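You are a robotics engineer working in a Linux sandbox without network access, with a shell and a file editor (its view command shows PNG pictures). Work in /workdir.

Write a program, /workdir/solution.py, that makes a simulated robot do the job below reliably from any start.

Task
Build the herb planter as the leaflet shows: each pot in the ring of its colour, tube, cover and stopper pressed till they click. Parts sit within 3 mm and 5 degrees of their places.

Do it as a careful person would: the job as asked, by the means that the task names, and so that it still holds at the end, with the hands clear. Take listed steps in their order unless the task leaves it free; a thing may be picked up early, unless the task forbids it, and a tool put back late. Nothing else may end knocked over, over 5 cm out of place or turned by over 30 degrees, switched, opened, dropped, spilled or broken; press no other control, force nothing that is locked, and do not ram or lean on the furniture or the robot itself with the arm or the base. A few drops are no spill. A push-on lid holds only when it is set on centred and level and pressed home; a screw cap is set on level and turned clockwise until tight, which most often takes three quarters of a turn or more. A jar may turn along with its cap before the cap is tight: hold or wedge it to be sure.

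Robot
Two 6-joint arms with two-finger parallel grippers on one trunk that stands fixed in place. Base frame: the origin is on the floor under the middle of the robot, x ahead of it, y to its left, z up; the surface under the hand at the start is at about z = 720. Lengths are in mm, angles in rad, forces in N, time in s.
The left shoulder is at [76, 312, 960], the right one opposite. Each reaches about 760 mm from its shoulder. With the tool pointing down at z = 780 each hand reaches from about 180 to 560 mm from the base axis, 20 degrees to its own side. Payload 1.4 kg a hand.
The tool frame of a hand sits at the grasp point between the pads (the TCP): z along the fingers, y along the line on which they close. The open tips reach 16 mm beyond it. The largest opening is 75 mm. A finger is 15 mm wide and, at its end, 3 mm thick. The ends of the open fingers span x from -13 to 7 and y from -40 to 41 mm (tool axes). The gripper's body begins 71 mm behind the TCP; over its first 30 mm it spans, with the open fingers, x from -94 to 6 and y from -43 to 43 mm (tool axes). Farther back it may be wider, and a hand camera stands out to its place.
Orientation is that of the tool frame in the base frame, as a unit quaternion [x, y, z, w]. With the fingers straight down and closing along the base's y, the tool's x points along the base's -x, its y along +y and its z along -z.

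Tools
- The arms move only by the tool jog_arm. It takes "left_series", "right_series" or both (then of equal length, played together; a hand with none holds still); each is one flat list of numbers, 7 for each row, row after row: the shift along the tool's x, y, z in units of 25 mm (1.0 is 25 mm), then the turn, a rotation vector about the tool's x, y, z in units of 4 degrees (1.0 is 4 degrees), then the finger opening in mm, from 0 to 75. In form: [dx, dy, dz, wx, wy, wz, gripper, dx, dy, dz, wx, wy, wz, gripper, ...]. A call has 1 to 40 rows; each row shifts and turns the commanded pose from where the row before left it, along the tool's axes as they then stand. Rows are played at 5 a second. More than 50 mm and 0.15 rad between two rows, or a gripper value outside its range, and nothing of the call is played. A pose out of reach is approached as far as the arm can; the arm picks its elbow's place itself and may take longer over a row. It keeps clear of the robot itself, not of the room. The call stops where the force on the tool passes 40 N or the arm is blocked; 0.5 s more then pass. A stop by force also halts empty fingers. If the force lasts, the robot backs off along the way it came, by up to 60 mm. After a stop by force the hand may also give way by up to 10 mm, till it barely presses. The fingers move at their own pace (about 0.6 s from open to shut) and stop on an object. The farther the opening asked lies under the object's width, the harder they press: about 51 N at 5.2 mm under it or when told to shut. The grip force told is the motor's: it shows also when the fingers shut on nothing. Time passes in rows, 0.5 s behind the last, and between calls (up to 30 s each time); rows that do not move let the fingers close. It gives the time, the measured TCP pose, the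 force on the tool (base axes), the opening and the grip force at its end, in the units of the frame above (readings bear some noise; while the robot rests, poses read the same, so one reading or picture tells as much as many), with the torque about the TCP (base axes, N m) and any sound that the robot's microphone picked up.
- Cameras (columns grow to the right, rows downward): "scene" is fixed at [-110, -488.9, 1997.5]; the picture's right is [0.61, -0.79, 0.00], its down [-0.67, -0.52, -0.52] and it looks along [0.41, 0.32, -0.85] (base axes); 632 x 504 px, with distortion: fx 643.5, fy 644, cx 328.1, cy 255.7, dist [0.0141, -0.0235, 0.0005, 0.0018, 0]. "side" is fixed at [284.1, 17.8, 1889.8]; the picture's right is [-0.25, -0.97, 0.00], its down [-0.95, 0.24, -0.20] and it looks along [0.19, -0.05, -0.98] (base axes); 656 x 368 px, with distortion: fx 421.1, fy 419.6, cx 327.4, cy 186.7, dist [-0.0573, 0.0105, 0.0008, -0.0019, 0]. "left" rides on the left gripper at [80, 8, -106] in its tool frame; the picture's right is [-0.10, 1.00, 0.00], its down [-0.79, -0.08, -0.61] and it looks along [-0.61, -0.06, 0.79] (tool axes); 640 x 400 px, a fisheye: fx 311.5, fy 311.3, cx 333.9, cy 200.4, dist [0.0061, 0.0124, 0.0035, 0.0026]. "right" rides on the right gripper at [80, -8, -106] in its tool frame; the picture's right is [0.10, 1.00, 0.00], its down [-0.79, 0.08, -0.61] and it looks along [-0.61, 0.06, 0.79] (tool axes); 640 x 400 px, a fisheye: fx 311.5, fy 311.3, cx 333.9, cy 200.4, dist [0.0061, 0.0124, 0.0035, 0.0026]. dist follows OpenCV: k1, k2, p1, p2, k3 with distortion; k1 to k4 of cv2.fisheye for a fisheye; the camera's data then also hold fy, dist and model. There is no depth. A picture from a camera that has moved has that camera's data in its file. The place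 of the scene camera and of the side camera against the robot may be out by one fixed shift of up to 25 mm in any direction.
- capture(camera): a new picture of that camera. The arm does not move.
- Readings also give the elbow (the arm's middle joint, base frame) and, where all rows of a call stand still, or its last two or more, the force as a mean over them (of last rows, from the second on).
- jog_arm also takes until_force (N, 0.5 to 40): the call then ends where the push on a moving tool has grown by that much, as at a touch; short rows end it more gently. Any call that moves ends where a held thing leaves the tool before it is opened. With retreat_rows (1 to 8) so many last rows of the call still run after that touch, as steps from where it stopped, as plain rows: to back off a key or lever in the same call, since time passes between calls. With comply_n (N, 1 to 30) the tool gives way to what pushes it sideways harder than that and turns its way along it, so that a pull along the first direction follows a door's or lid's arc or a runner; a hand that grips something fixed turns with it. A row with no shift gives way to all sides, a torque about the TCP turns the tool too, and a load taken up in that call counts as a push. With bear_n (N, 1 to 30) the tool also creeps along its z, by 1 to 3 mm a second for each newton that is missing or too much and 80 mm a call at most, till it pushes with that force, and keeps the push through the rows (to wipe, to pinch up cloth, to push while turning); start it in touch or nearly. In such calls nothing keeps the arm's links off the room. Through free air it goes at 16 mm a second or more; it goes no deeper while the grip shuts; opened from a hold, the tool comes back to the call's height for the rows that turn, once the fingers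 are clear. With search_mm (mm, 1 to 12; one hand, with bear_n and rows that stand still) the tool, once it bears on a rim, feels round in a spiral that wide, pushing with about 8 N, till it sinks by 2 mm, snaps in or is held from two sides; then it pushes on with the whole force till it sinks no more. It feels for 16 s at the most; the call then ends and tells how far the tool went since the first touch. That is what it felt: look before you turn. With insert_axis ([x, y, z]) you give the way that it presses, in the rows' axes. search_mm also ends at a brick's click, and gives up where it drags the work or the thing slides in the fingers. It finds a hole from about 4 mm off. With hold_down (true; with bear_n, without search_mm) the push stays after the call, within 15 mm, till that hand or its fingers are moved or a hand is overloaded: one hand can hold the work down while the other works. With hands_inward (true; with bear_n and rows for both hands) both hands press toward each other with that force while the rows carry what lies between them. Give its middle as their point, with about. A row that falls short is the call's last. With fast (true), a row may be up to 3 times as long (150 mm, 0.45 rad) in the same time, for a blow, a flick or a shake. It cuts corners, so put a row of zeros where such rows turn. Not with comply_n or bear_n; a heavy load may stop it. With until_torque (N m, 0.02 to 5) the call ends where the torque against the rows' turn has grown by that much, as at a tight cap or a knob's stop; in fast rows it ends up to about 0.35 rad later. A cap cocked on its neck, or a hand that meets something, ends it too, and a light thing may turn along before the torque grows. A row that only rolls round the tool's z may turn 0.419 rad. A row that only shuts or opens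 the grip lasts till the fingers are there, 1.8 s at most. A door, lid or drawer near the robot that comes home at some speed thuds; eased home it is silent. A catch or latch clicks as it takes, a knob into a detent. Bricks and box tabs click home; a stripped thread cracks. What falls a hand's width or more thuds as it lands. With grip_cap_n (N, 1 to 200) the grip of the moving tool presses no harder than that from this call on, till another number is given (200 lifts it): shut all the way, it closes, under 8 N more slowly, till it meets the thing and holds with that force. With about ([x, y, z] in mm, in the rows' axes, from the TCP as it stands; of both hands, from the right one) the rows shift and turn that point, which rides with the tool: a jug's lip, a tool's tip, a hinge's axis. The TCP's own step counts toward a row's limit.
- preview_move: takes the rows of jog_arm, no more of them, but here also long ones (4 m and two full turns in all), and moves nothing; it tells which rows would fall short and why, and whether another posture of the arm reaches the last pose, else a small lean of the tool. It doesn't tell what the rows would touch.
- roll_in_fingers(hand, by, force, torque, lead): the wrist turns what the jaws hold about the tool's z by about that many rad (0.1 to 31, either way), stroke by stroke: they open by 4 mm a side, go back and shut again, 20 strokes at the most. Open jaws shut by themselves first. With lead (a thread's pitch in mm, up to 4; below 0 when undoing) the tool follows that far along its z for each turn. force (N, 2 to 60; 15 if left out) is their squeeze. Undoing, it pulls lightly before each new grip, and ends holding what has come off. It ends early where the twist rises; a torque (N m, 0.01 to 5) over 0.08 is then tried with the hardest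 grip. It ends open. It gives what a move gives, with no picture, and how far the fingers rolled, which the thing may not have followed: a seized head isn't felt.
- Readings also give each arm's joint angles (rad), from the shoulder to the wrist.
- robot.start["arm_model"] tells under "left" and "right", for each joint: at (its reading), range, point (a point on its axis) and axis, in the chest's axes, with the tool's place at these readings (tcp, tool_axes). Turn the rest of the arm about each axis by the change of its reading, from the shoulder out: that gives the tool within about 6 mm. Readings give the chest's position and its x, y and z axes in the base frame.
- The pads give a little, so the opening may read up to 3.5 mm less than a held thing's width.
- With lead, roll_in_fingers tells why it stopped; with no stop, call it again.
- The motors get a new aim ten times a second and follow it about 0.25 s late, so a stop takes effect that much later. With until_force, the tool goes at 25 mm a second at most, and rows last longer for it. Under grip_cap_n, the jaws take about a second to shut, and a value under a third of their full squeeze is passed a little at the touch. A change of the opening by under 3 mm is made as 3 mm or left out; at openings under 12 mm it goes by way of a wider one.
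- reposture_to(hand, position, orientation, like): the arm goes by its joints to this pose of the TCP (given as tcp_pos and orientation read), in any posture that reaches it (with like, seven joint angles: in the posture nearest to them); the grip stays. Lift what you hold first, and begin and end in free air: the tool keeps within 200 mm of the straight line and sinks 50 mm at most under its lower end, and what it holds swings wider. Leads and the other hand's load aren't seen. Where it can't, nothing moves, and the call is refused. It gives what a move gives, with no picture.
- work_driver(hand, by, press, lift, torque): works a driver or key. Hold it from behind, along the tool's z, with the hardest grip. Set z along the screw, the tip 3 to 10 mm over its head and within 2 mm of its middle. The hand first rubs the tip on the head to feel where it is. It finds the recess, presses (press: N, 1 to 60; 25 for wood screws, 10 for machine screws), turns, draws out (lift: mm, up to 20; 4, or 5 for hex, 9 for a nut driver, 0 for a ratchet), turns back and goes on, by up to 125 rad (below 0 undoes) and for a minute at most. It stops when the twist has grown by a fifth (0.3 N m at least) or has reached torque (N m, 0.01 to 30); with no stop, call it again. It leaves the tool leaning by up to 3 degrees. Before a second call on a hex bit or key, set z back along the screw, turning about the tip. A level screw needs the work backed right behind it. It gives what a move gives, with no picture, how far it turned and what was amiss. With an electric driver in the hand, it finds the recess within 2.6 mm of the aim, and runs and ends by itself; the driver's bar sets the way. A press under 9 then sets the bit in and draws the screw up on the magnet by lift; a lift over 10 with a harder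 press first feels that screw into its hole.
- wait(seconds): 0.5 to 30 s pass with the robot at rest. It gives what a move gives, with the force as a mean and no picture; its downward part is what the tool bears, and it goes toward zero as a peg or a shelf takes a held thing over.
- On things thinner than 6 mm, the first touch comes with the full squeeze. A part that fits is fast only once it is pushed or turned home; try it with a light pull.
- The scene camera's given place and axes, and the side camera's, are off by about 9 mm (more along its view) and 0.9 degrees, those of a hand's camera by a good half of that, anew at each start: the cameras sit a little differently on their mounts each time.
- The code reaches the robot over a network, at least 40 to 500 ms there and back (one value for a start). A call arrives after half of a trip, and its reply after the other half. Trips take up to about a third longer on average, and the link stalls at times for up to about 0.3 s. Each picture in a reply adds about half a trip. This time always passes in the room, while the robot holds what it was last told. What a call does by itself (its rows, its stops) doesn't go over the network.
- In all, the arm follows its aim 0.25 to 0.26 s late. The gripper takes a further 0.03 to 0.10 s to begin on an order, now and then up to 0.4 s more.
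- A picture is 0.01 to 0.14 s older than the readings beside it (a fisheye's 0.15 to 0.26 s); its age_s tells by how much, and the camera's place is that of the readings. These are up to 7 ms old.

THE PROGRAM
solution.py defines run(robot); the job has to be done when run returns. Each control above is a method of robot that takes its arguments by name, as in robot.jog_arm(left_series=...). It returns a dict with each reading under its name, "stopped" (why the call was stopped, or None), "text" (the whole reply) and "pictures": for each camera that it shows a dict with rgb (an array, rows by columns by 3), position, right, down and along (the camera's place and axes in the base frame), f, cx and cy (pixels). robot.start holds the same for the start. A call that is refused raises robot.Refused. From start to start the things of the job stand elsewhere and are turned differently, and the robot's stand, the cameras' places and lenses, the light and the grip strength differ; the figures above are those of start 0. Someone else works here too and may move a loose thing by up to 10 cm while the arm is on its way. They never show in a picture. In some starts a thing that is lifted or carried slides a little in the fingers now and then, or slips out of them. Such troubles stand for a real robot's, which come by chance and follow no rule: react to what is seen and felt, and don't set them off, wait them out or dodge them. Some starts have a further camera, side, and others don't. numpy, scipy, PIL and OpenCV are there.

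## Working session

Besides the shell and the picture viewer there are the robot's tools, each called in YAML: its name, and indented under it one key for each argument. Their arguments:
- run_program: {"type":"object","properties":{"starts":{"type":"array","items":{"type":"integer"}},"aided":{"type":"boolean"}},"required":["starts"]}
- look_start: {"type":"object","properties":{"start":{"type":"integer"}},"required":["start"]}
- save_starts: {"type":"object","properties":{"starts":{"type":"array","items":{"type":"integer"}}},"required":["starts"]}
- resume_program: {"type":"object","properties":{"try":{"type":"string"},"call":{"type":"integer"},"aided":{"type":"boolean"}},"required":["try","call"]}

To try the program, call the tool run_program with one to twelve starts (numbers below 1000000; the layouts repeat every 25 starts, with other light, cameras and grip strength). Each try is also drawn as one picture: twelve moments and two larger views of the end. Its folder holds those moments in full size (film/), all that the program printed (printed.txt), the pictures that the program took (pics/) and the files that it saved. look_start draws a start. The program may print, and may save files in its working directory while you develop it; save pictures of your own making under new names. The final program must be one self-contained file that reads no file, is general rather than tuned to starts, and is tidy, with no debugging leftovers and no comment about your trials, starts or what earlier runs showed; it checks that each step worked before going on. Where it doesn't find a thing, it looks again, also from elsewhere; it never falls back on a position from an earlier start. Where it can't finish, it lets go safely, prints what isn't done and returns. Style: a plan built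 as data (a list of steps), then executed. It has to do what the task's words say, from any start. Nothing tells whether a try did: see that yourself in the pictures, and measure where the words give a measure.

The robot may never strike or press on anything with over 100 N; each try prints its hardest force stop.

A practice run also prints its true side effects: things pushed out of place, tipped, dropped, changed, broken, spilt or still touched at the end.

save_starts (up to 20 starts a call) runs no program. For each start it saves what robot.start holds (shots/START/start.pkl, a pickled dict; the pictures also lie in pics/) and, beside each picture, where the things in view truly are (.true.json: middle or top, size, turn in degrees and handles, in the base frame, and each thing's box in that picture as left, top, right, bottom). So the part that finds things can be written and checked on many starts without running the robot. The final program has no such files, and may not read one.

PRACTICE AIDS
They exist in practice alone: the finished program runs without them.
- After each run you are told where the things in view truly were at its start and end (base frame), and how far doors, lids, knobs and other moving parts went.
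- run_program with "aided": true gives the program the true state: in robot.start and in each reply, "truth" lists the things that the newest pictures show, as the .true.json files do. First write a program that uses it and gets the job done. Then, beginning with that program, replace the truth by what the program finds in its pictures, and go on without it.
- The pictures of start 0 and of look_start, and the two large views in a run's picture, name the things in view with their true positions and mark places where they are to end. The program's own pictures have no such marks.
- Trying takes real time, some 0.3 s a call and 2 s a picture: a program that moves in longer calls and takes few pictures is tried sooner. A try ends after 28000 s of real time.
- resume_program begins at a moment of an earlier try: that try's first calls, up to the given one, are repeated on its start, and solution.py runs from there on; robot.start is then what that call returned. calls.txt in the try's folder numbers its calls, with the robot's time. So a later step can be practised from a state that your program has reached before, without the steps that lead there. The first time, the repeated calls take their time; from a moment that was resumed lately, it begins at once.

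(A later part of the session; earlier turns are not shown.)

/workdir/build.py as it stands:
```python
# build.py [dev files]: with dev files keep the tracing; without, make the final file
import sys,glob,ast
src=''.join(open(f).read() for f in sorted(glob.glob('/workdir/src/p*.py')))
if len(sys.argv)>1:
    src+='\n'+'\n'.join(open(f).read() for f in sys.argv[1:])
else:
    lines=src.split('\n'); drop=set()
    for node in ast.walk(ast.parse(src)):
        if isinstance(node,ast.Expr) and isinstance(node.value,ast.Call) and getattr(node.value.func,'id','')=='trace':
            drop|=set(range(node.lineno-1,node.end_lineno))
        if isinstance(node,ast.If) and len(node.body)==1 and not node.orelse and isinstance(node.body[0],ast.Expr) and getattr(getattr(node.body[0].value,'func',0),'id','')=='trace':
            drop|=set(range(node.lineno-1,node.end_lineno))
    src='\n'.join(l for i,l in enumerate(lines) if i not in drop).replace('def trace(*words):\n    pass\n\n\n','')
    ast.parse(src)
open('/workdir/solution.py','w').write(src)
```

```bash
cd /workdir && export OMP_NUM_THREADS=1 && python build.py && python lint.py; wc solution.py; sed -n 1,470p solution.py
```

```text
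  2409  15129 124777 solution.py
"""Build the herb planter of the leaflet with two soft arms and their hand cameras.

Lengths are in mm and angles in rad, unless a name says degrees.  A pose is a 4x4 matrix, a twist is
(shift, rotation vector).  PLAN at the end of the file lists the steps; run() executes them.
"""
import copy
import itertools
from collections import Counter, namedtuple
from contextlib import suppress
from functools import cached_property

import cv2
import numpy as np
from scipy.spatial import ConvexHull
from scipy.spatial.transform import Rotation

# ----------------------------------------------------------------------------------------------- geometry

DEG = np.pi / 180
X, Y, Z = np.eye(3)
DOWN = np.diag([-1.0, 1.0, -1.0, 1.0])
TABLE = 720.0


def rot(v):
    return cv2.Rodrigues(np.asarray(v, float).reshape(3))[0]


def pose(p=(0, 0, 0), R=None):
    T = np.eye(4)
    T[:3, 3] = p
    if R is not None:
        T[:3, :3] = R
    return T


def shift(x=0.0, y=0.0, z=0.0):
    return pose((x, y, z))


def turn(axis, angle):
    return pose(R=rot(axis * angle))


def inv(T):
    return pose(-T[:3, :3].T @ T[:3, 3], T[:3, :3].T)


def apply(T, points):
    return np.asarray(points) @ T[:3, :3].T + T[:3, 3]


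def carry(poses, points):
    """Points that ride on each of a stack of poses."""
    return np.einsum("nij,kj->nki", poses[:, :3, :3], points) + poses[:, None, :3, 3]


def norm(v):
    return np.sqrt(np.sum(np.square(v), axis=-1))


def unit(v):
    return np.asarray(v) / (norm(v)[..., None] + 1e-12)


def twist(x):
    return pose(x[:3], rot(x[3:]))


def untwist(T):
    return np.r_[T[:3, 3], Rotation.from_matrix(T[:3, :3]).as_rotvec()]


def adjoint(T):
    """Matrix that takes a twist given in the frame T into the frame that T is given in."""
    A = np.zeros((6, 6))
    A[:3, :3] = A[3:, 3:] = T[:3, :3]
    A[:3, 3:] = np.cross(T[:3, 3], T[:3, :3].T).T
    return A


def spread(mm, degrees, frame=None):
    """Covariance of a twist, from standard deviations along and about the axes of a frame."""
    C = np.diag(np.r_[np.ones(3) * mm, np.ones(3) * degrees * DEG] ** 2)
    return C if frame is None else adjoint(frame) @ C @ adjoint(frame).T


def angle_between(a, b):
    return float(np.arccos(np.clip(unit(a) @ unit(b), -1, 1)))


def wrap(angle):
    return (angle + np.pi) % (2 * np.pi) - np.pi


def yaw_of(T):
    return float(np.arctan2(T[1, 0], T[0, 0]))


def levelled(T, height):
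    return pose((*T[:2, 3], height), rot(Z * yaw_of(T)))


def spun_like(T, model):
    """The pose T, spun about its own z till it is nearest to a model pose."""
    R = T[:3, :3].T @ model[:3, :3]
    return T @ turn(Z, np.arctan2(R[1, 0] - R[0, 1], R[0, 0] + R[1, 1]))


def ramp(x, low, high):
    return np.clip((x - low) / (high - low), 0, 1)


def tool_pose(point, heading, lean):
    """Tool at a point, its fingers leaning from straight down toward a heading."""
    return pose(point) @ turn(Z, heading) @ turn(Y, -lean) @ DOWN


# --------------------------------------------------------------------------------------------- kinematics

SIDE = {"left": 1, "right": -1}
LINKS = (((60, 300, 960), Z), ((20, 0, 0), Y), ((0, 0, 264), Y), ((245, 0, 60), Y), ((0, 0, -74), X), ((0, 0, 0), Z))
FLANGE = shift(-44, 0, -166.3) @ DOWN
JOINT_LOW = np.array([-2.0, -1.535, 0.035 - np.pi / 2, -1.535 - np.pi / 2, -1.535, -2.059])
JOINT_HIGH = np.array([2.0, 2.059, 3.054 - np.pi / 2, 1.535 - np.pi / 2, 1.535, 2.059])


def joints_from_reading(side, q):
    return np.array([-side * q[0], q[1], q[3] - np.pi / 2, q[4] - np.pi / 2, side * (q[5] - np.pi / 2), side * q[6]])


def reading_from_joints(side, q):
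    return [-side * q[0], q[1], 0.0, q[2] + np.pi / 2, q[3] + np.pi / 2, side * q[4] + np.pi / 2, side * q[5]]


def link_frames(side, q):
    T, frames = np.eye(4), []
    for ((x, y, z), axis), angle in zip(LINKS, q):
        T = T @ pose((x, y * side, z), rot(axis * angle))
        frames.append(T)
    return frames


def forward(side, q):
    return link_frames(side, q)[-1] @ FLANGE


def joint_twists(side, q):
    """Base-frame twist of each joint, one to a column."""
    frames = link_frames(side, q)
    axes = np.array([T[:3, :3] @ axis for T, (_, axis) in zip(frames, LINKS)])
    return np.vstack([np.cross([T[:3, 3] for T in frames], axes).T, axes.T])


def inverse(side, T):
    """Joint angles for a tool pose or a stack of them; NaN where the arm is too short."""
    R = T[..., :3, :3]
    wrist = T[..., :3, 3] - 166.3 * R[..., 2] - 44 * R[..., 0] - [60, 300 * side, 960]
    base = np.arctan2(wrist[..., 1], wrist[..., 0])
    c, s = np.cos(base)[..., None], np.sin(base)[..., None]
    radial, across = c * R[..., 0, :] + s * R[..., 1, :], c * R[..., 1, :] - s * R[..., 0, :]
    pitch = np.arctan2(-radial[..., 2], -R[..., 2, 2])
    r = norm(wrist[..., :2]) - 20 + 74 * np.sin(pitch)
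    z = wrist[..., 2] + 74 * np.cos(pitch)
    upper, lower, span = 264, np.hypot(245, 60), np.hypot(r, z)
    span = np.where((span > 120) & (span < upper + lower - 1), span, np.nan)
    shoulder = np.arctan2(r, z) - np.arccos((upper**2 + span**2 - lower**2) / (2 * upper * span))
    elbow = np.pi - np.arccos((upper**2 + lower**2 - span**2) / (2 * upper * lower)) - np.arctan2(245, 60)
    return np.stack([base, shoulder, elbow, pitch - shoulder - elbow, np.arcsin(np.clip(across[..., 2], -1, 1)),
                     np.arctan2(-across[..., 0], across[..., 1])], -1)


def stretch(q):
    """From 0 to 1, how near an arm is to its full length, where it follows its commands badly."""
    return ramp(-np.nan_to_num(q[..., 2]), 0.5, 1.3)


def joint_margin(q):
    """Angle left to the nearest joint limit; negative for a pose out of reach."""
    return np.nan_to_num(np.minimum(q - JOINT_LOW, JOINT_HIGH - q).min(-1), nan=-1.0)


# ------------------------------------------------------------------------------------------------- shapes

# Hue, its half width (degrees), saturation range and brightness range (relative to the gripper's grey).
COLOURS = {
    "teal": (164, 24, 0.07, 9, 0.1, 99), "blue": (133, 20, 0.33, 9, 0.3, 99), "purple": (70, 34, 0.18, 9, 0.2, 99),
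    "orange": (-32, 18, 0.42, 9, 0.2, 99), "yellow": (-80, 18, 0.45, 9, 0.2, 99), "wood": (-53, 28, 0.12, 1.1, 0.3, 99),
    "red": (3, 20, 0.40, 9, 0.2, 99), "slate": (125, 80, 0.04, 0.42, 0.2, 2.2), "white": (0, 360, -1, 0.26, 1.7, 99),
    "grey": (0, 360, -1, 0.40, 0.1, 1.9),
}
COLOUR_INDEX = {name: i for i, name in enumerate(COLOURS)}
COLOUR_TABLE = np.array(list(COLOURS.values()), np.float32)
SHADED_TABLE = COLOUR_TABLE * np.array([1, 1.3, 0.6, 1.2, 0.4, 1], np.float32)

# Columns of an edge table: point, tangent, direction away from the coloured side, normals of the two faces
# that meet there (the same one twice for a mark on a face), colour indices of these faces.
POINT, TANGENT, OUT, FACE, OTHER, COLOUR, OTHER_COLOUR = (*(slice(i, i + 3) for i in range(0, 15, 3)), 15, 16)


def edge_table(points, tangent, out, face, other, *colours):
    table = np.empty((len(points), 17))
    for column, value in zip((POINT, TANGENT, OUT, FACE, OTHER), (points, tangent, out, face, other)):
        table[:, column] = value
    table[:, COLOUR:] = [COLOUR_INDEX[colour] for colour in colours]
    return table


def along(a, b, step):
    a, b = np.asarray(a, float), np.asarray(b, float)
    n = max(1, int(norm(b - a) / step))
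    return a + (np.arange(n)[:, None] + 0.5) / n * (b - a)


def straight_edge(a, b, face, other, colour, step, out=None):
    out = unit(np.add(face, other)) if out is None else out
    return edge_table(along(a, b, step), unit(np.subtract(b, a)), out, face, other, colour)


def round_edge(centre, radius, out, face, other, colour, step, other_colour=None):
    """Circle about z; the three directions are given as (radial, axial)."""
    a = np.linspace(0, 2 * np.pi, max(12, int(2 * np.pi * radius / step)), endpoint=False)
    radial = np.stack([np.cos(a), np.sin(a), 0 * a], 1)
    directions = [radial * r + Z * z for r, z in (out, face, other)]
    return edge_table(centre + radius * radial, np.cross(Z, radial), *directions, colour, other_colour or colour)


def box(*ranges):
    return np.array(list(itertools.product(*ranges)), float)


def box_edges(xs, ys, zs, colour, step):
    corners = box(xs, ys, zs)
    edges = []
    for a, b in itertools.combinations(corners, 2):
        if np.count_nonzero(a != b) == 1:
            faces = np.diag(np.sign(a - corners.mean(0)))[a == b]
            edges.append(straight_edge(a, b, *faces, colour, step))
    return edges


def frustum(z0, r0, z1, r1, sides=16):
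    a = np.linspace(0, 2 * np.pi, sides, endpoint=False)
    return np.vstack([np.stack([r * np.cos(a), r * np.sin(a), z + 0 * a], 1) for z, r in ((z0, r0), (z1, r1))])


class Shape:
    """A union of convex pieces, with the edges that a camera can see on it.

    The key (colour, point, radius) is a patch by which to spot it.  Each rest (pose, yaws) is a way in which it
    can stand or lie on the plane z = 0, with the turns about the vertical that look different; leans are further
    ones that need a support.  A stubby shape has much the same outline either way up, so its shading counts too.
    """

    stubby = topples = False
    leans = ()

    def __init__(self, pieces, edges=(), key=None, rests=()):
        self.key, self.rests = key, rests
        self.edges = np.vstack(edges) if len(edges) else np.empty((0, 17))
        self.pieces = pieces
        self.corners = np.vstack(pieces)
        self.centre = (self.corners.min(0) + self.corners.max(0)) / 2
        self.radius = norm(self.corners - self.centre).max()
        planes = [np.unique(ConvexHull(piece).equations.round(5), axis=0) for piece in pieces]
        self.planes = np.array([np.resize(p, (max(map(len, planes)), 4)) for p in planes])

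    def surface(self, step):
        """Points on the surface, about a step apart."""
        points = [self.corners]
        for piece in self.pieces:
            for a, b, c in piece[ConvexHull(piece).simplices]:
                n = int(max(norm(b - a), norm(c - a), norm(c - b)) / step * 1.5) + 1
                points.append([a + (b - a) * i / n + (c - a) * j / n for i in range(n + 1) for j in range(n + 1 - i)])
        points = np.vstack(points)
        return points[np.unique(np.round(points / step), axis=0, return_index=True)[1]]

    @cached_property
    def points(self):
        return self.surface(max(6, self.radius / 9))

    @cached_property
    def padded(self):
        twin = copy.copy(self)
        twin.planes = self.planes - [0, 0, 0, 2.5]
        return twin

    def distance(self, points):
        heights = points @ self.planes[..., :3].reshape(-1, 3).T + self.planes[..., 3].ravel()
        return heights.reshape(*points.shape[:-1], *self.planes.shape[:2]).max(-1).min(-1)

    def crossings(self, eye, points, grow=0.0):
        """Fractions of the way from the eye to each point at which the ray passes each face inward and enters each piece."""
        normals = self.planes[..., :3]
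        rate = ((points - eye) @ normals.reshape(-1, 3).T).reshape(len(points), *normals.shape[:2]) + 1e-9
        t = (grow - normals @ eye - self.planes[..., 3]) / rate
        faces = np.where(rate < 0, t, 0)
        enter, leave = faces.max(-1), np.where(rate > 0, t, np.inf).min(-1)
        return faces, np.where(enter < leave, enter, np.inf)

    def first_hit(self, eye, points, grow=0.0):
        return self.crossings(eye, points, grow)[1].min(-1)

    def normals_seen(self, eye, points):
        faces, pieces = self.crossings(eye, points)
        piece = pieces.argmin(-1)
        return self.planes[piece, faces[np.arange(len(points)), piece].argmax(-1), :3] * np.isfinite(pieces).any(-1)[:, None]

    def outline(self, eye):
        view = unit(eye - self.edges[:, POINT])
        a, b = (np.sum(view * self.edges[:, column], 1) for column in (FACE, OTHER))
        shown = np.where(a == b, a > 0.17, a * b < 0)
        edges = self.edges[shown]
        edges[:, COLOUR] = np.where(a[shown] > 0, edges[:, COLOUR], edges[:, OTHER_COLOUR])
        return edges

    def unhidden_outline(self, eye):
        edges = self.outline(eye)
        hit = self.first_hit(eye, edges[:, POINT] + edges[:, OUT])
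        mark = np.all(edges[:, FACE] == edges[:, OTHER], 1)
        return edges[np.where(mark, hit > 0.97, np.isinf(hit))]


class Lathe(Shape):
    """A round part: a profile of (height, radius, colour of the stretch above) about z."""

    def __init__(self, profile, key, extra_pieces=(), extra_edges=(), step=2.0, stands_on_top=False):
        self.height = profile[-1][0]
        self.stubby, self.topples = self.height < 2 * max(r for _, r, _ in profile), self.height > 6 * profile[0][1]
        ring = np.array([(0, 0)] + [(r, z) for z, r, _ in profile] + [(0, self.height)], float)
        normals = unit(np.diff(ring, axis=0)[:, ::-1] * [1, -1])
        pieces, edges, walls = list(extra_pieces), list(extra_edges), []
        for i, (z, r, tint) in enumerate(profile):
            below, above = normals[i], normals[i + 1]
            bend = below[0] * above[1] - below[1] * above[0]
            if bend > 0.1:
                edges.append(round_edge(Z * z, r, unit(below + above), below, above, profile[max(0, i - 1)][2], step, tint))
            if i + 1 < len(profile) and profile[i + 1][0] > z:
                z1, r1, _ = profile[i + 1]
                pieces.append(frustum(z, r, z1, r1))
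                if z1 - z > 2.5:
                    walls += [(*p, *above, COLOUR_INDEX[tint]) for p in along((r, z), (r1, z1), step)]
        self.walls = np.array(walls * 2)
        self.sides = np.repeat([1, -1], len(walls))
        rests = [(np.eye(4), [0.0])] + [(shift(z=self.height) @ turn(Y, np.pi), [0.0])] * stands_on_top
        hull = ConvexHull(ring)
        for ends, (nr, nz, offset) in zip(hull.simplices, hull.equations):
            if nr > 0.5 and np.ptp(ring[ends, 1]) > 0.4 * self.height:
                rests.append((shift(z=-offset) @ turn(Y, np.arctan2(nr, -nz)), np.arange(0, 360, 10) * DEG))
        super().__init__(pieces, edges, key, rests)

    def outline(self, eye):
        r, z, nr, nz, colour = self.walls.T
        cosine = (r - nz * (eye[2] - z) / nr) / (norm(eye[:2]) + 1e-6)
        a = np.arctan2(eye[1], eye[0]) + self.sides * np.arccos(np.clip(cosine, -1, 1))
        c, s = np.cos(a), np.sin(a)
        n = np.stack([nr * c, nr * s, nz], 1)
        walls = np.column_stack([r * c, r * s, z, -nz * c, -nz * s, nr, n, n, -n, colour, colour])
        return np.vstack([super().outline(eye), walls[np.abs(cosine) < 0.98]])


DECK_THICKNESS, DECK_LIP = 16.0, 8.0
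PLANTER_HEIGHT = 70.0
RINGS = {"orange": (-48, -16), "purple": (19, -16), "yellow": (86, -16)}
TUBE_HOLE, STOPPER_HOLE = (-100, 22), (-100, -28)
FLOAT_HOLDER = (10, 80, 10)


def deck_shape():
    edges = []
    for colour, (x, y) in RINGS.items():
        edges.append(round_edge((x, y, 0), 31, (1, 0), (0, 1), (0, 1), colour, 5))
        edges.append(round_edge((x, y, 0), 23.5, (-1, 0), (0, 1), (0, 1), colour, 5))
    for (x, y), radius in ((TUBE_HOLE, 13.3), (STOPPER_HOLE, 10.3)):
        edges.append(round_edge((x, y, 0), radius, (-1, 0), (0, 1), (0, 1), "wood", 3))
    corners = np.array([(-125, -58, 0), (125, -58, 0), (125, 58, 0), (-125, 58, 0)], float)
    for a, b in zip(corners, np.roll(corners, -1, 0)):
        out = np.cross(unit(b - a), Z)
        edges.append(straight_edge(a, b, Z, out, "wood", 7))
    plate, rail = box((-125, 125), (-58, 58), (DECK_LIP - DECK_THICKNESS, 0)), box((-78, 120), (40, 54), (0, 26.5))
    lip = box((-118, 118), (-51, 51), (-DECK_THICKNESS, 0))
    return Shape([plate, rail, lip], edges, ("purple", (*RINGS["purple"], 0), 31),
                 [(shift(z=DECK_THICKNESS), np.arange(0, 360, 4) * DEG)])


def planter_shape():
    xs, ys, zs = (-125, 125), (-58, 58), (0, PLANTER_HEIGHT)
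    walls = [box(xs, (s * 52, s * 58), zs) for s in (1, -1)] + [box((s * 119, s * 125), ys, zs) for s in (1, -1)]
    return Shape(walls + [box(xs, ys, (0, 3))], box_edges(xs, ys, zs, "teal", 6), ("teal", (0, 0, 50), 50),
                 [(np.eye(4), np.arange(-178, 2, 4) * DEG)])


def board_shape():
    size = (-135, 135), (-160, 160), (0, 10)
    return Shape([box(*size)], box_edges(*size, "slate", 10), ("slate", (0, 0, 10), 130),
                 [(np.eye(4), np.arange(-132, -45, 3) * DEG)])


def pot_shape(colour):
    profile = [(0, 19, colour), (42, 23, colour), (42, 27, colour), (60.3, 27, colour)]
    plant = [frustum(60, 12, 76, 22, 8), frustum(76, 22, 94, 16, 8)]
    soil = round_edge(Z * 60.3, 23.9, (-1, 0), (0, 1), (0, 1), colour, 4)
    return Lathe(profile, (colour, (0, 0, 30), 22), plant, [soil], step=3)


def tube_shape():
    profile = [(0, 11), (2.2, 13), (60, 13), (60, 16), (75, 16), (75, 13), (85, 13), (86, 12)]
    return Lathe([(z, r, "white") for z, r in profile], ("white", (0, 0, 43), 13))


def cover_shape():
    profile = [(0, 16.6, "white"), (0.4, 17, "blue"), (10.5, 17, "white"), (45, 17, "white"), (49, 14, "white")]
    band = round_edge(Z * 10.5, 17, (0, 1), (1, 0), (1, 0), "blue", 2)
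    return Lathe(profile, ("blue", (0, 0, 6), 16), extra_edges=[band], stands_on_top=True)


def stopper_shape():
    profile = [(0, 8.7), (1.3, 10), (9.3, 10), (9.3, 13.5), (21, 13.5), (23, 11)]
    return Lathe([(z, r, "blue") for z, r in profile], ("blue", (0, 0, 14), 11), stands_on_top=True)


def float_shape():
    cork = [(0, 7.7, "wood"), (0.8, 8.5, "wood"), (35.3, 8.5, "wood"), (38, 6, "wood")]
    profile = cork + [(38, 3, "red"), (84, 3, "red"), (84, 7, "red"), (96.5, 7, "red"), (98, 5.5, "red")]
    shape = Lathe(profile, ("red", (0, 0, 91), 7))
    shape.leans = [(shift(z=rise) @ turn(Y, tilt * DEG), np.arange(0, 360, 20) * DEG) for tilt, rise in ((11, 2), (22, 7))]
    return shape


def cups_shape():
    """The two low holders that stand on the parts board, in its frame."""
    return Shape([frustum(0, 14, 10, 14) + FLOAT_HOLDER, frustum(0, 19.5, 18, 19.5) + (105, 99, 10)])


def finger_pieces(side):
    """One finger, with the middle of its pad at the origin and its back toward side * y."""
    levels = [(16, -6, 5.2, 0, 2.7), (-13.5, -31, 7.3, 0.7, 6.4), (-43, -56, 8, 2.3, 18), (-57, -68, 8, 3, 18)]
    slabs = [box((x0, x1), (side * y0, side * y1), (z,)) for z, x0, x1, y0, y1 in levels]
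    return [np.vstack(pair) for pair in zip(slabs, slabs[1:])]


def jaws_shape(opening):
    """Both fingers with the space between them."""
    return Shape([np.vstack([a + Y * opening / 2, b - Y * opening / 2]) for a, b in zip(finger_pieces(1), finger_pieces(-1))])


def open_fingers_shape(opening):
    """The edges that a hand camera sees of its own open fingers."""
    outer = [(5.24, 2.74, 16.13), (7.24, 6.33, -13.49), (8.13, 17.83, -43.2)]
    inner = [(4.77, 0.11, 15.96), (-5.75, 0.07, 15.96), (-18.34, 0.0, 1.28), (-42.29, 1.39, -27.0)]
    edges = []
    for side in (1, -1):
        for line, out, step in ((outer, Y * side, 2.5), (inner, -Y * side, 2.5), ([inner[0], outer[0]], Z, 0.7)):
            line = (np.array(line) + Y * opening / 2) * [1, side, 1]
            edges += [straight_edge(a, b, X, -X, "grey", step, out)[1:-1] for a, b in zip(line, line[1:])]
    shape = Shape([box((-1, 1), (-1, 1), (-1, 1))], edges)
    shape.unhidden_outline = lambda eye: shape.edges
    return shape


FINGERS = {side: Shape(finger_pieces(side)) for side in (1, -1)}
PALM = Shape([box((-10, 9), (-43, 43), (-72, -50)), box((-94, -60), (-43, 43), (-72, -45)),
              box((-94, 8), (-43, 43), (-82, -60)), apply(shift(-44), frustum(-200, 33, -80, 33, 8))])
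CAMERA_MOUNT = Shape([box((64, 104), (-24, 24), (-136, -92)), box((-20, 80), (-20, 20), (-140, -112))])

FOREARM = Shape([np.vstack([box((-35, 35), (-38, 38), (-35, 35)), box((215, 275), (-35, 35), (30, 90))])])
WRIST = Shape([box((-35, 35), (-38, 38), (-105, 30))])

# ----------------------------------------------------------------------------------------------- pictures
```

```bash
cd /workdir && sed -n 470,1030p solution.py
```

```text
Fit = namedtuple("Fit", "pose information gradient quality seen")


class Picture:
    """A fisheye picture of a hand camera, with its colours balanced on the gripper's grey."""

    def __init__(self, data, arm):
        self.arm, self.joints, self.opening = arm, arm.joints, arm.opening
        self.focal = np.array([data["f"], data.get("fy", data["f"])])
        self.middle = np.array([data["cx"], data["cy"]])
        self.dist = np.array(data["dist"], float)
        rgb = data["rgb"].astype(np.float32)
        self.height, self.width = rgb.shape[:2]
        grey = np.median(rgb[-28:-2, self.width // 2 - 90:self.width // 2 + 110].reshape(-1, 3), 0) + 1
        self.rgb = cv2.GaussianBlur(rgb * (grey.mean() / grey * [0.95, 1.0, 1.08]).astype(np.float32), (0, 0), 0.6)
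        self.grey = float(grey.mean())
        self.smooth = cv2.GaussianBlur(self.rgb, (0, 0), 1.0)
        self.log = np.log(self.smooth + 20)
        self.maps = {}

    def bend(self, angle):
        return 1 + np.polyval(np.r_[self.dist[3::-1], 0], angle**2)

    def project(self, points):
        r = norm(points[..., :2]) + 1e-9
        angle = np.arctan2(r, points[..., 2])
        return points[..., :2] * (angle * self.bend(angle) / r)[..., None] * self.focal + self.middle

    def rays(self, pixels):
        m = (pixels - self.middle) / self.focal
        angle = r = norm(m) + 1e-9
        for _ in range(5):
            angle = r / self.bend(angle)
        return np.concatenate([m * (np.sin(angle) / r)[..., None], np.cos(angle)[..., None]], -1)

    def inside(self, pixels, border=5):
        within = np.all((pixels > border) & (pixels < [self.width - border, self.height - border]), -1)
        return within & (norm((pixels - self.middle) / self.focal) < 1.08)

    def likeness(self, rgb, colour, table=COLOUR_TABLE):
        """From 0 to 1, how well RGB values suit a row of a colour table."""
        hue, half, sat_low, sat_high, dark, bright = np.moveaxis(table[colour], -1, 0)
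        log = np.log(rgb + 8)
        a, b = log[..., 0] - log[..., 1], log[..., 2] - log[..., 1]
        saturation, light = np.hypot(a, b), np.log(rgb.mean(-1) / self.grey + 1e-3)
        off = np.abs((np.degrees(np.arctan2(b, a)) - hue + 180) % 360 - 180)
        return (ramp(half - off, -5, 5) * ramp(saturation - sat_low, -0.04, 0.04) * ramp(sat_high - saturation, -0.05, 0.05)
                * ramp(light - np.log(dark), -0.2, 0.2) * ramp(np.log(bright) - light, -0.2, 0.2))

    def colour_map(self, colour):
        if colour not in self.maps:
            self.maps[colour] = self.likeness(self.smooth, colour)
        return self.maps[colour]

    def trace(self, T, edges):
        """Pixels and outward normals of the edges of a shape at the pose T in the camera's frame."""
        points = edges[:, POINT]
        pixels, ahead, beside = self.project(apply(T, [points, points + 0.3 * edges[:, TANGENT],
                                                       points + 0.3 * edges[:, OUT]]))
        normals = unit(ahead - pixels)[:, ::-1] * [1, -1]
        return pixels, normals * np.sign(np.sum((beside - pixels) * normals, 1))[:, None]

    def match(self, outlines, normals, colours, gap, hidden=None):
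        """How well each outline (pixels) separates the shape's colours from their surroundings."""
        limit = [self.width - 1, self.height - 1]
        inner, outer = (np.clip(outlines + (s * gap * normals + 0.5), 0, limit).astype(int).T for s in (-1, 1))
        like = np.zeros(inner.shape[1:], np.float32)
        for colour in np.unique(colours):
            rows = colours == colour
            like[rows] = self.colour_map(int(colour))[inner[1][rows], inner[0][rows]]
        contrast = norm(self.log[inner[1], inner[0]] - self.log[outer[1], outer[0]])
        unseen = ~self.inside(outlines).T
        if hidden is not None:
            unseen |= hidden[outer[1], outer[0]] | hidden[inner[1], inner[0]]
        return np.where(unseen, 0.25, like * contrast / (contrast + 0.15)).mean(0)

    def find_edges(self, pixels, normals, colours, reach):
        """Distance along each normal to the best edge, its contrast and the colour likeness inside it."""
        t = np.arange(-reach - 3, reach + 3.01, 0.5)
        profile = 0
        for aside in (-1, 0, 1):
            at = ((pixels + aside * normals[:, ::-1] * [1, -1])[:, None] + t[:, None] * normals[:, None]).astype(np.float32)
            profile = profile + cv2.remap(self.rgb, at, None, cv2.INTER_LINEAR, borderMode=cv2.BORDER_REPLICATE) / 3
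        like, shaded = (self.likeness(profile, colours.astype(int)[:, None], table) for table in (COLOUR_TABLE, SHADED_TABLE))
        slope = norm(profile[:, 7:-3] - profile[:, 3:-7])
        contrast = slope / (profile[:, 5:-5].mean(-1) + 20)
        beyond, like, t = like[:, 10:], np.maximum(like, 0.45 * shaded), t[5:-5]
        within = np.maximum(like[:, :-10], like[:, 2:-8])
        score = contrast / (contrast + 0.4) * (0.1 + within) * (1.4 - beyond) * np.exp(-0.5 * (t / reach) ** 2)
        peak = (slope[:, 1:-1] >= slope[:, :-2]) & (slope[:, 1:-1] > slope[:, 2:])
        i, k = np.arange(len(pixels)), np.argmax(score[:, 1:-1] * peak, 1) + 1
        a, b, c = slope[i, k - 1], slope[i, k], slope[i, k + 1]
        fine = np.clip(0.5 * (a - c) / np.minimum(a - 2 * b + c, -1e-6), -1, 1)
        return t[k] + 0.5 * fine, contrast[i, k] * peak[i, k - 1], within[i, k]

    @staticmethod
    def screened(points, screens):
        """Which points lie behind one of the screens, each a (shape, pose, margin)."""
        hidden = np.zeros(len(points), bool)
        for shape, where, margin in screens:
            back = inv(where)
            local = apply(back, points)
            near = norm(np.cross(unit(local - back[:3, 3]), shape.centre - back[:3, 3])) < shape.radius + 2 * margin
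            if near.any():
                hidden[near] |= shape.first_hit(back[:3, 3], local[near], margin) < 1
        return hidden

    def hidden_map(self, screens):
        v, u = np.mgrid[2:self.height + 2:4, 2:self.width + 2:4]
        hidden = self.screened(150 * self.rays(np.stack([u.ravel(), v.ravel()], 1)), screens)
        return np.kron(hidden.reshape(u.shape), np.ones((4, 4), bool))

    def visible_edges(self, shape, T, screens):
        """The outline of a shape as far as it shows, and which fraction of it that is."""
        edges = shape.unhidden_outline(inv(T)[:3, 3])
        points = apply(T, edges[:, POINT])
        seen = self.inside(self.project(points)) & ~self.screened(points, screens)
        return edges[seen], seen.sum() / max(1, len(seen))

    def slide(self, shape, T, screens, window):
        """Move a pose across the line of sight to where its outline matches best."""
        edges, _ = self.visible_edges(shape, T, screens)
        if len(edges) < 8:
            return T
        step = max(2.0, window / 10)
        offsets = step * np.array(list(itertools.product(np.arange(-(window // step), window // step + 1), repeat=2)))
        edges = edges[::1 + len(edges) // 120]
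        pixels, normals = self.trace(T, edges)
        score = self.match(pixels + offsets[:, None], normals, edges[:, COLOUR], 1 + 0.75 * step)
        offset = offsets[np.argmax(score - 0.05 * (norm(offsets) / window) ** 2)]
        centre = apply(T, edges[:, POINT].mean(0))
        return pose(self.rays(self.project(centre) + offset) * norm(centre) - centre) @ T

    def shading(self, shape, T, screens, size=40):
        """From 0 to 1, how well the brightness within a shape's outline follows the directions of its faces."""
        centre, back = apply(T, shape.centre), inv(T)
        radius = shape.radius * self.focal[0] / norm(centre)
        pixels = self.project(centre) + np.array(list(itertools.product(np.linspace(-radius, radius, size), repeat=2)))
        points = self.rays(pixels) * norm(centre)
        normals = shape.normals_seen(back[:3, 3], apply(back, points)).reshape(size, size, 3)
        used = cv2.erode(normals.any(-1).astype(np.uint8), np.ones((5, 5), np.uint8)).ravel() > 0
        used &= self.inside(pixels) & ~self.screened(points, screens)
        if used.sum() < 100:
            return 0.5
        light = np.log(cv2.remap(self.rgb, pixels[None, used].astype(np.float32), None, cv2.INTER_LINEAR)[0].mean(-1) + 10)
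        normals = cv2.GaussianBlur(normals, (0, 0), max(0.5, 0.4 * size / radius)).reshape(-1, 3)[used]
        terms = np.column_stack([normals, np.ones(len(normals))])
        unexplained = light - terms @ np.linalg.lstsq(terms, light, rcond=None)[0]
        return 1 - unexplained.var() / (light.var() + 0.02**2)

    def fit(self, shape, expected, covariance, screens, start=None, reaches=(6, 5, 4, 3, 2, 2)):
        """Pose of a shape in the camera's frame from its edges; None if too little of it shows."""
        T = expected if start is None else start
        prior = np.zeros((7, 7))
        prior[:6, :6], prior[6, 6] = np.linalg.inv(covariance), 1 / 0.3**2
        for reach in reaches:
            edges, seen = self.visible_edges(shape, T, screens)
            if len(edges) < 12:
                return None
            pixels, normals = self.trace(T, edges)
            gap, contrast, like = self.find_edges(pixels, normals, edges[:, COLOUR], reach)
            nudged = self.project(apply(T, edges[:, POINT] + 0.1 * np.eye(3)[:, None]))
            slope = np.sum((nudged - pixels) * normals, -1).T / 0.1
            J = np.column_stack([slope, np.cross(edges[:, POINT], slope), np.ones(len(edges))])
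            trust = ramp(contrast, 0.03, 0.2) * (0.1 + 0.9 * like) * min(1, 50 / len(edges)) / 0.45**2
            error, step = np.r_[untwist(inv(expected) @ T), 0], np.zeros(7)
            for scale in (reach, 0.5 * reach, 0.35 * reach):
                weight = trust / (1 + ((gap - J @ step) / scale) ** 2) ** 2
                A, b = J.T * weight @ J, J.T * weight @ gap
                step = np.linalg.solve(A + prior, b - prior @ error)
            T = T @ twist(step[:6])
        good = (np.abs(gap - J @ step) < np.maximum(1, 0.55 * norm(slope))) * ramp(contrast, 0.03, 0.08) * ramp(like, 0.1, 0.5)
        bias = A[:6, 6] / (A[6, 6] + prior[6, 6])
        information = A[:6, :6] - np.outer(bias, A[:6, 6])
        quality = good.mean() * (0.8 + 0.2 * ramp(self.shading(shape, T, screens), 0.25, 0.7) if shape.stubby else 1)
        return Fit(T, information, b[:6] - bias * b[6] - information @ step[:6], quality, seen)


# ---------------------------------------------------------------------------------- what is known of the scene

OFFSET_SD, PLAY_SD = 1.4 * DEG, 0.2 * DEG
TRACKED, FOUND, SURE = 0.55, 0.65, 0.8  # qualities of a fit
CONVINCING = 0.62  # score of a search
AREA = (190, 705), (-720, 620)


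class Body:
    """A thing whose pose is estimated in its parent's frame (no parent: the base frame; no pose: not found yet).

    It is first looked for in its area.  The slack (mm) is how far its shape may differ from the model.  The floor is
    the height that it stands on, if that is known; the top is the height at which it bears other things, if it does.
    """

    def __init__(self, name, shape, area=AREA, slack=0.2, fixed=False, floor=None, top=None):
        self.name, self.shape, self.area, self.slack = name, shape, area, slack
        self.fixed, self.floor, self.top = fixed, floor, top
        self.parent = self.local = self.states = None
        self.round, self.misses, self.clicks_due = isinstance(shape, Lathe), 0, 1

    @property
    def locked(self):
        return not self.clicks_due

    @property
    def placed(self):
        return self.local is not None and (not isinstance(self.parent, Body) or self.parent.placed)

    @property
    def holder(self):
        """The arm that carries it, if any, even by way of another body."""
        return self.parent.holder if isinstance(self.parent, Body) else self.parent

    @property
    def rolls(self):
        return self.round and self.placed and self.parent is None and abs(self.local[2, 2]) < 0.5

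    def doubt(self, mm, degrees):
        """Covariance of its pose from standard deviations along and about its parent's axes."""
        return spread(mm, degrees, pose(self.shape.centre, self.local[:3, :3].T))

    def freedom(self, mm):
        """Covariance of a shift that it can have made: on the table it stays level, in a hand it may swivel."""
        if self.parent is None:
            return self.doubt((mm, mm, 0.05 * mm), (0.03 * mm, 0.03 * mm, min(1.2, 80 / self.shape.radius) * mm))
        if isinstance(self.parent, Arm):
            return self.doubt((0.6 * mm, 0.1 * mm, 0.6 * mm), (0.3 * mm, 1.2 * mm, 0.3 * mm))
        return self.doubt(0.3 * mm, 0.4 * mm)


class Arm:
    """An arm whose true joint angles are the readings plus a fixed offset plus a play that varies as it moves."""

    def __init__(self, name):
        self.name, self.side = name, SIDE[name]
        self.camera = Body(name + " camera", None)
        self.error = np.zeros(12)
        self.states = self.joints = self.command = self.opening = self.grip = None

    @property
    def correction(self):
        return self.error[:6] + self.error[6:]

    @property
    def tool(self):
        return forward(self.side, self.joints + self.correction)

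    def reading_for(self, T):
        return inverse(self.side, T) - self.correction

    def nominal_mount(self):
        s = self.side
        U, _, V = np.linalg.svd([[-0.098 * s, -0.7866, -0.610], [0.9951, -0.0785 * s, -0.059 * s], [0, -0.613, 0.790]])
        return pose((79.5, 7.65 * s, -106.3), U @ V)


class Scene:
    """One Kalman filter for the arms' errors, the cameras' mounts and the poses of all things."""

    def __init__(self, arms, bodies):
        self.arms, self.bodies = arms, {body.name: body for body in bodies}
        self.posed = bodies + [arm.camera for arm in arms]
        size = 0
        for item in arms + self.posed:
            item.states = slice(size, size + (12 if item in arms else 6))
            size = item.states.stop
        self.P = np.zeros((size, size))
        for arm in arms:
            self.P[arm.states, arm.states] = np.diag(np.repeat([OFFSET_SD, PLAY_SD], 6) ** 2)
            self.put(arm.camera, arm, arm.nominal_mount(), spread(5, 0.35))

    def __getitem__(self, name):
        return self.bodies[name]

    def known(self):
        return [body for body in self.bodies.values() if body.placed]

    def frame(self, item):
        """Pose of an arm's tool or of a body, and the base-frame twist that each state's error gives it."""
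        if item is None or isinstance(item, Arm):
            J = np.zeros((6, len(self.P)))
            if item is not None:
                J[:, item.states] = np.tile(joint_twists(item.side, item.joints + item.correction), 2)
            return (np.eye(4) if item is None else item.tool), J
        T, J = self.frame(item.parent)
        T = T @ item.local
        J[:, item.states] = adjoint(T)
        return T, J

    def where(self, item):
< truncated lines 291-297 >
...@ B, adjoint(inv(B)) @ (JB - JA)

    def put(self, body, parent, local, covariance):
        body.parent, body.local = parent, local
        self.P[body.states, :] = self.P[:, body.states] = 0
        self.P[body.states, body.states] = covariance

    def lay(self, body, where, mm):
        """Note that a body was left on the table at about this pose."""
        self.put(body, None, where, 0)
        self.loosen(body, body.doubt(0.7, 0.3 if body.floor else 2) + body.freedom(mm))

    def attach(self, body, parent, mm, degrees):
        """Keep a body where it is but let it ride on another parent, with some fresh doubt about its pose."""
        body.local, H = self.relative(parent, body)
        body.parent, rows = parent, H @ self.P
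        self.P[body.states, :], self.P[:, body.states] = rows, rows.T
        self.P[body.states, body.states] = rows @ H.T
        self.loosen(body, body.doubt(mm, degrees))

    def loosen(self, body, covariance):
        self.P[body.states, body.states] += covariance

    def save(self):
        return self.P.copy(), [(arm.error.copy(), arm.joints) for arm in self.arms], [(b.parent, b.local) for b in self.posed]

    def recall(self, saved):
        self.P = saved[0].copy()
        for arm, (error, joints) in zip(self.arms, saved[1]):
            arm.error, arm.joints = error.copy(), joints
        for body, (parent, local) in zip(self.posed, saved[2]):
            body.parent, body.local = parent, local

    def follow(self, arm, joints):
        """Take a new joint reading; what was learnt of the play fades as the arm moves."""
        keep = 1.0 if arm.joints is None else np.exp(-np.abs(joints - arm.joints).max() / 0.15)
        play = slice(arm.states.start + 6, arm.states.stop)
        arm.joints = joints
        arm.error[6:] *= keep
        self.P[play, :] *= keep
        self.P[:, play] *= keep
        self.P[play, play] += np.eye(6) * (1 - keep**2) * PLAY_SD**2

    def strain(self, arm):
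        """Note that an arm has met or left a load, which changes its play."""
        play = slice(arm.states.start + 6, arm.states.stop)
        self.P[play, play] += np.eye(6) * (0.6 * PLAY_SD) ** 2

    def update(self, H, information, gradient):
        gain = self.P @ H.T @ np.linalg.inv(np.eye(6) + information @ H @ self.P @ H.T)
        change = gain @ gradient
        self.P -= gain @ information @ H @ self.P
        self.P = (self.P + self.P.T) / 2
        for arm in self.arms:
            arm.error += change[arm.states]
        for body in self.posed:
            if body.local is not None:
                body.local = body.local @ twist(change[body.states])

    def expect(self, body, local, point, mm, degrees):
        """Tell the filter a body's pose in its parent's frame, give or take so much along and about the parent's axes."""
        local = spun_like(local, body.local) if body.round else local
        information = np.linalg.inv(spread(mm, degrees, inv(body.local) @ pose(point)))
        H = np.zeros((6, len(self.P)))
        H[:, body.states] = np.eye(6)
        self.update(H, information, information @ untwist(inv(body.local) @ local))

    def gripper_screens(self, arm, opening, back):
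        T = back @ arm.tool
        return [(PALM, T, 2.0)] + [(shape, T @ shift(y=side * opening / 2), 1.2) for side, shape in FINGERS.items()]

    def screens(self, picture, body):
        """All that may hide a body in a picture."""
        back = inv(self.where(picture.arm.camera))
        screens = self.gripper_screens(picture.arm, picture.opening, back)
        for arm in self.arms:
            if arm is not picture.arm:
                screens += self.gripper_screens(arm, arm.opening, back) + [(CAMERA_MOUNT, back @ arm.tool, 0.0)]
        return screens + [(other.shape, back @ self.where(other), 1.0) for other in self.known()
                          if other is not body and "board" not in other.name]

    def absorb(self, picture, item, shape, fit):
        """Let a fit correct the estimate.  A good fit that is far off means that the thing has shifted."""
        expected, H = self.relative(picture.arm.camera, item)
        gradient = fit.information @ untwist(inv(expected) @ fit.pose) + fit.gradient
        slack = getattr(item, "slack", 0.15) * (1 + 6 * max(0, 0.9 - fit.quality))
        sight = np.r_[shape.centre - inv(fit.pose)[:3, 3], 0, 0, 0] * 0.5 * slack / shape.radius
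        misfit = spread(slack, slack / shape.radius / DEG, pose(shape.centre)) + np.outer(sight, sight)
        soften = np.linalg.inv(np.eye(6) + fit.information @ misfit)
        information, gradient = soften @ fit.information, soften @ gradient
        movable = isinstance(item, Body) and not item.fixed and not item.locked and fit.quality > FOUND
        for mm in (0, 2, 5, 12) if movable else (0,):
            extra = item.freedom(mm) if mm else np.zeros((6, 6))
            S = H @ self.P @ H.T + extra
            pull = np.linalg.solve(np.eye(6) + information @ S, gradient)
            if pull @ S @ pull < (14 if movable and mm < 12 else 30):
                if mm:
                    self.loosen(item, extra)
                self.update(H, information, gradient)
                return True
        return False

    def calibrate(self, picture):
        """Find the camera's mount from the open fingers."""
        shape = open_fingers_shape(picture.opening)
        expected, H = self.relative(picture.arm.camera, picture.arm)
        fits = []
        for depth in (0.93, 1.0, 1.07):
            start = picture.slide(shape, pose(expected[:3, 3] * depth, expected[:3, :3]), [], 36)
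            fits.append(picture.fit(shape, expected, H @ self.P @ H.T + spread(3, 0.1), [], start))
        best = max(fits, key=lambda fit: fit.quality if fit else 0)
        return best is not None and best.quality > FOUND and self.absorb(picture, picture.arm, shape, best)

    def track(self, picture, body):
        """Refine a body's pose where it is expected.  Gives the fit's quality: 0 if it isn't there, None if unseen."""
        self.follow(picture.arm, picture.joints)
        shape, screens = body.shape, self.screens(picture, body)
        expected, H = self.relative(picture.arm.camera, body)
        distance = norm(apply(expected, shape.centre))
        edges, seen = picture.visible_edges(shape, expected, screens)
        if len(edges) < 14 or seen < (0.12 if body.parent else 0.25) or distance > 330 + 2 * shape.radius:
            return None
        centred = adjoint(pose(-shape.centre))
        fits = []
        for mm in (1,) if body.fixed or body.locked else (1, 5):
            S = H @ self.P @ H.T + spread(0.5, 0.3, pose(shape.centre)) + body.freedom(mm)
            window = np.sqrt(np.linalg.eigvalsh((centred @ S @ centred.T)[:3, :3])[-1]) * 2.5 * picture.focal[0] / distance
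            fit = picture.fit(shape, expected, S, screens, picture.slide(shape, expected, screens, min(45, window + 3)))
            fits += [fit] if fit else []
            if fit and fit.quality > SURE:
                break
        best = max(fits, key=lambda fit: fit.quality - 0.03 * (fit is not fits[0]), default=None)
        offered = body.parent in self.arms and body.parent is not picture.arm and seen > 0.6  # the other hand vouches for it
        if best and best.quality > TRACKED - max(0.1 * shape.stubby, 0.15 * offered) and self.absorb(picture, body, shape, best):
            return best.quality
        return 0 if seen > 0.45 else None

    def ground(self, points):
        """Height of what is under each point, and how sure that is."""
        height, doubt = np.full(len(points), TABLE), np.full(len(points), 0.7)
        for body in self.known():
            if body.top:
                local = apply(inv(self.where(body)), points)
                outside = (np.abs(local[:, :2]) - body.shape.corners[:, :2].max(0)).max(1)
                height[outside < 0] = body.top
                doubt[np.abs(outside) < 35] = 4.0
        return height, doubt

    def guesses(self, picture, body, area, rests):
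        """Resting poses of a body that suit a picture, as (score, pose), the best first."""
        shape, (colour, key, radius) = body.shape, body.shape.key
        camera = self.where(picture.arm.camera)
        back = inv(camera)
        hidden = picture.hidden_map(self.gripper_screens(picture.arm, picture.opening, back))
        total = cv2.integral(picture.colour_map(COLOUR_INDEX[colour]) * ~hidden)
        step = float(np.clip(shape.radius / 15, 2.5, 8))
        grid = box(np.arange(*area[0], step), np.arange(*area[1], step), (TABLE,))
        grid = grid[norm(grid - camera[:3, 3]) < 480 + shape.radius]
        grid[:, 2] = body.floor or self.ground(grid)[0]
        found = []
        for rest, yaws in rests or [*shape.rests, *shape.leans]:
            rest = pose(-apply(rest, key) * [1, 1, 0]) @ rest
            spots = apply(back, grid + apply(rest, key))
            pixels, half = picture.project(spots), np.maximum(2, radius * picture.focal[0] / norm(spots))
            (u0, v0), (u1, v1) = (np.clip(pixels + s * half[:, None], 0, [picture.width, picture.height]).astype(int).T
                                  for s in (-1, 1))
            share = (total[v1, u1] - total[v0, u1] - total[v1, u0] + total[v0, u0]) / (2 * half) ** 2
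            likely = picture.inside(pixels) & (share > 0.08)
            tiles = np.floor(grid[:, :2] / (16 * step)) @ [1, 1000]
            for tile in np.unique(tiles[likely]):
                chosen = np.flatnonzero(likely & (tiles == tile))
                places = grid[chosen[share[chosen] > 0.6 * share[chosen].max()]]
                middle = places.mean(0)
                for yaw in yaws:
                    placed = turn(Z, yaw) @ rest
                    T = back @ pose(middle) @ placed
                    edges = shape.outline(inv(T)[:3, 3])
                    edges = edges[::1 + len(edges) // 56]
                    points = apply(T, edges[:, POINT]) + ((places - middle) @ camera[:3, :3])[:, None]
                    gap = 1.5 + 0.6 * step * picture.focal[0] / norm(apply(T, shape.centre))
                    score = picture.match(picture.project(points), picture.trace(T, edges)[1], edges[:, COLOUR], gap, hidden)
                    found.append((score.max(), pose(places[score.argmax()]) @ placed))
        distinct = []
        for score, T in sorted(found, key=lambda guess: -guess[0])[:80]:
            probe = apply(T, shape.corners[[0, -1]])
            if score > 0.3 and all(norm(probe - apply(U, shape.corners[[0, -1]])).max() > 5 * step for _, U in distinct):
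                distinct.append((score, T))
        return distinct[:5]

    def resting_doubt(self, body, T):
        """Covariance of the pose of a body that was guessed to rest at T."""
        centre = apply(T, body.shape.centre)
        height, tilt = self.ground(centre[None])[1][0], 1.0 if T[2, 2] > 0.99 else 4.0
        if body.floor:
            height, tilt = 0.7, 0.3
        elif body.name == "deck":
            height = tilt = 3.0 if centre[2] < TABLE + 50 else 10.0
        return spread((25, 25, max(height, 0.5 * tilt)), (tilt, tilt, 15), inv(T) @ pose(centre))

    def sightings(self, picture, body, area, rests):
        """Fits of a resting body anywhere in a picture, as (merit, guessed pose, picture, fit)."""
        self.follow(picture.arm, picture.joints)
        camera, J = self.frame(picture.arm.camera)
        screens = self.screens(picture, body)
        for _, T in self.guesses(picture, body, area, rests):
            H = adjoint(inv(T)) @ J
            fit = picture.fit(body.shape, inv(camera) @ T, H @ self.P @ H.T + self.resting_doubt(body, T), screens,
                              reaches=(8, 7, 6, 5, 4, 3, 2, 2))
            if fit and fit.quality > FOUND and fit.seen > 0.3 and self.has_room(body, camera @ fit.pose):
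                yield fit.quality * min(1, 0.6 + 0.5 * fit.seen) - norm(fit.pose[:3, 3]) / 4000, T, picture, fit

    def search(self, pictures, body, area=AREA, rests=None):
        """Look for a body in some pictures and put it where they agree best; tells how well they do, 0 if it is not found.

        With rests, only these are tried instead of its shape's own, and a picture that misses it counts for less.
        """
        before = self.save()
        body.parent = body.local = None
        found = sorted((s for picture in pictures for s in self.sightings(picture, body, area, rests)), key=lambda s: -s[0])
        best, tried = (0, before), []
        for _, T, picture, fit in found:
            probe = apply(T, [body.shape.centre, body.shape.centre + 40 * Z, body.shape.corners[0]])[:2 + (body.name == "deck")]
            if len(tried) == 5 or any(norm(probe - other).max() < 16 for other in tried):
                continue
            tried.append(probe)
            self.recall(before)
            self.follow(picture.arm, picture.joints)
            self.put(body, None, T, self.resting_doubt(body, T))
            if self.absorb(picture, body, body.shape, fit):
                marks = [fit.quality] + [self.track(other, body) for other in pictures if other is not picture]
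                score = sum(max(mark, 0.5 if rests else 0.35) - TRACKED for mark in marks if mark is not None)
                best = max(best, (score, self.save()), key=lambda option: option[0])
        self.recall(best[1])
        return best[0]

    def confirm(self, pictures, body, parent, local):
        """Put a body at a certain pose if some pictures show it there; tells how well they do, or else 0."""
        before = self.save()
        self.put(body, parent, local, spread(1.5, 1.5))
        marks = [self.track(picture, body) for picture in pictures]
        score = sum(max(mark, 0.35) - TRACKED for mark in marks if mark is not None)
        if score < CONVINCING:
            self.recall(before)
            return 0
        return score

    def sketch(self, pictures, body):
        """Find a big, coarsely known thing without letting it change any other estimate."""
        before = self.save()
        if self.search(pictures, body, body.area):
            where = body.local
            self.recall(before)
            self.put(body, None, where, 0)

    def has_room(self, body, T):
        """False for a sighting that runs into another thing, which would be that thing or its rim mistaken for this one."""
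        centre = apply(T, body.shape.centre)
        return all(other.shape.distance(apply(inv(self.where(other)), centre)) > (0 if other.round else 6) for other in self.known()
                   if other is not body and (other.round or other.name == "planter" and body.round))

# ------------------------------------------------------------------------------------------ moving the arms

STIFFNESS = np.array([80.0, 80.0, 80.0, 10.0, 10.0, 10.0]) * 1000
FRICTION_LAG = np.array([0.33, 1.25, 0.85, 0.8, 0.62, 0.6]) * DEG
ALL_JOINTS, SIDEWAYS_JOINTS = np.ones(6, bool), np.array([1, 0, 0, 0, 1, 1], bool)
```

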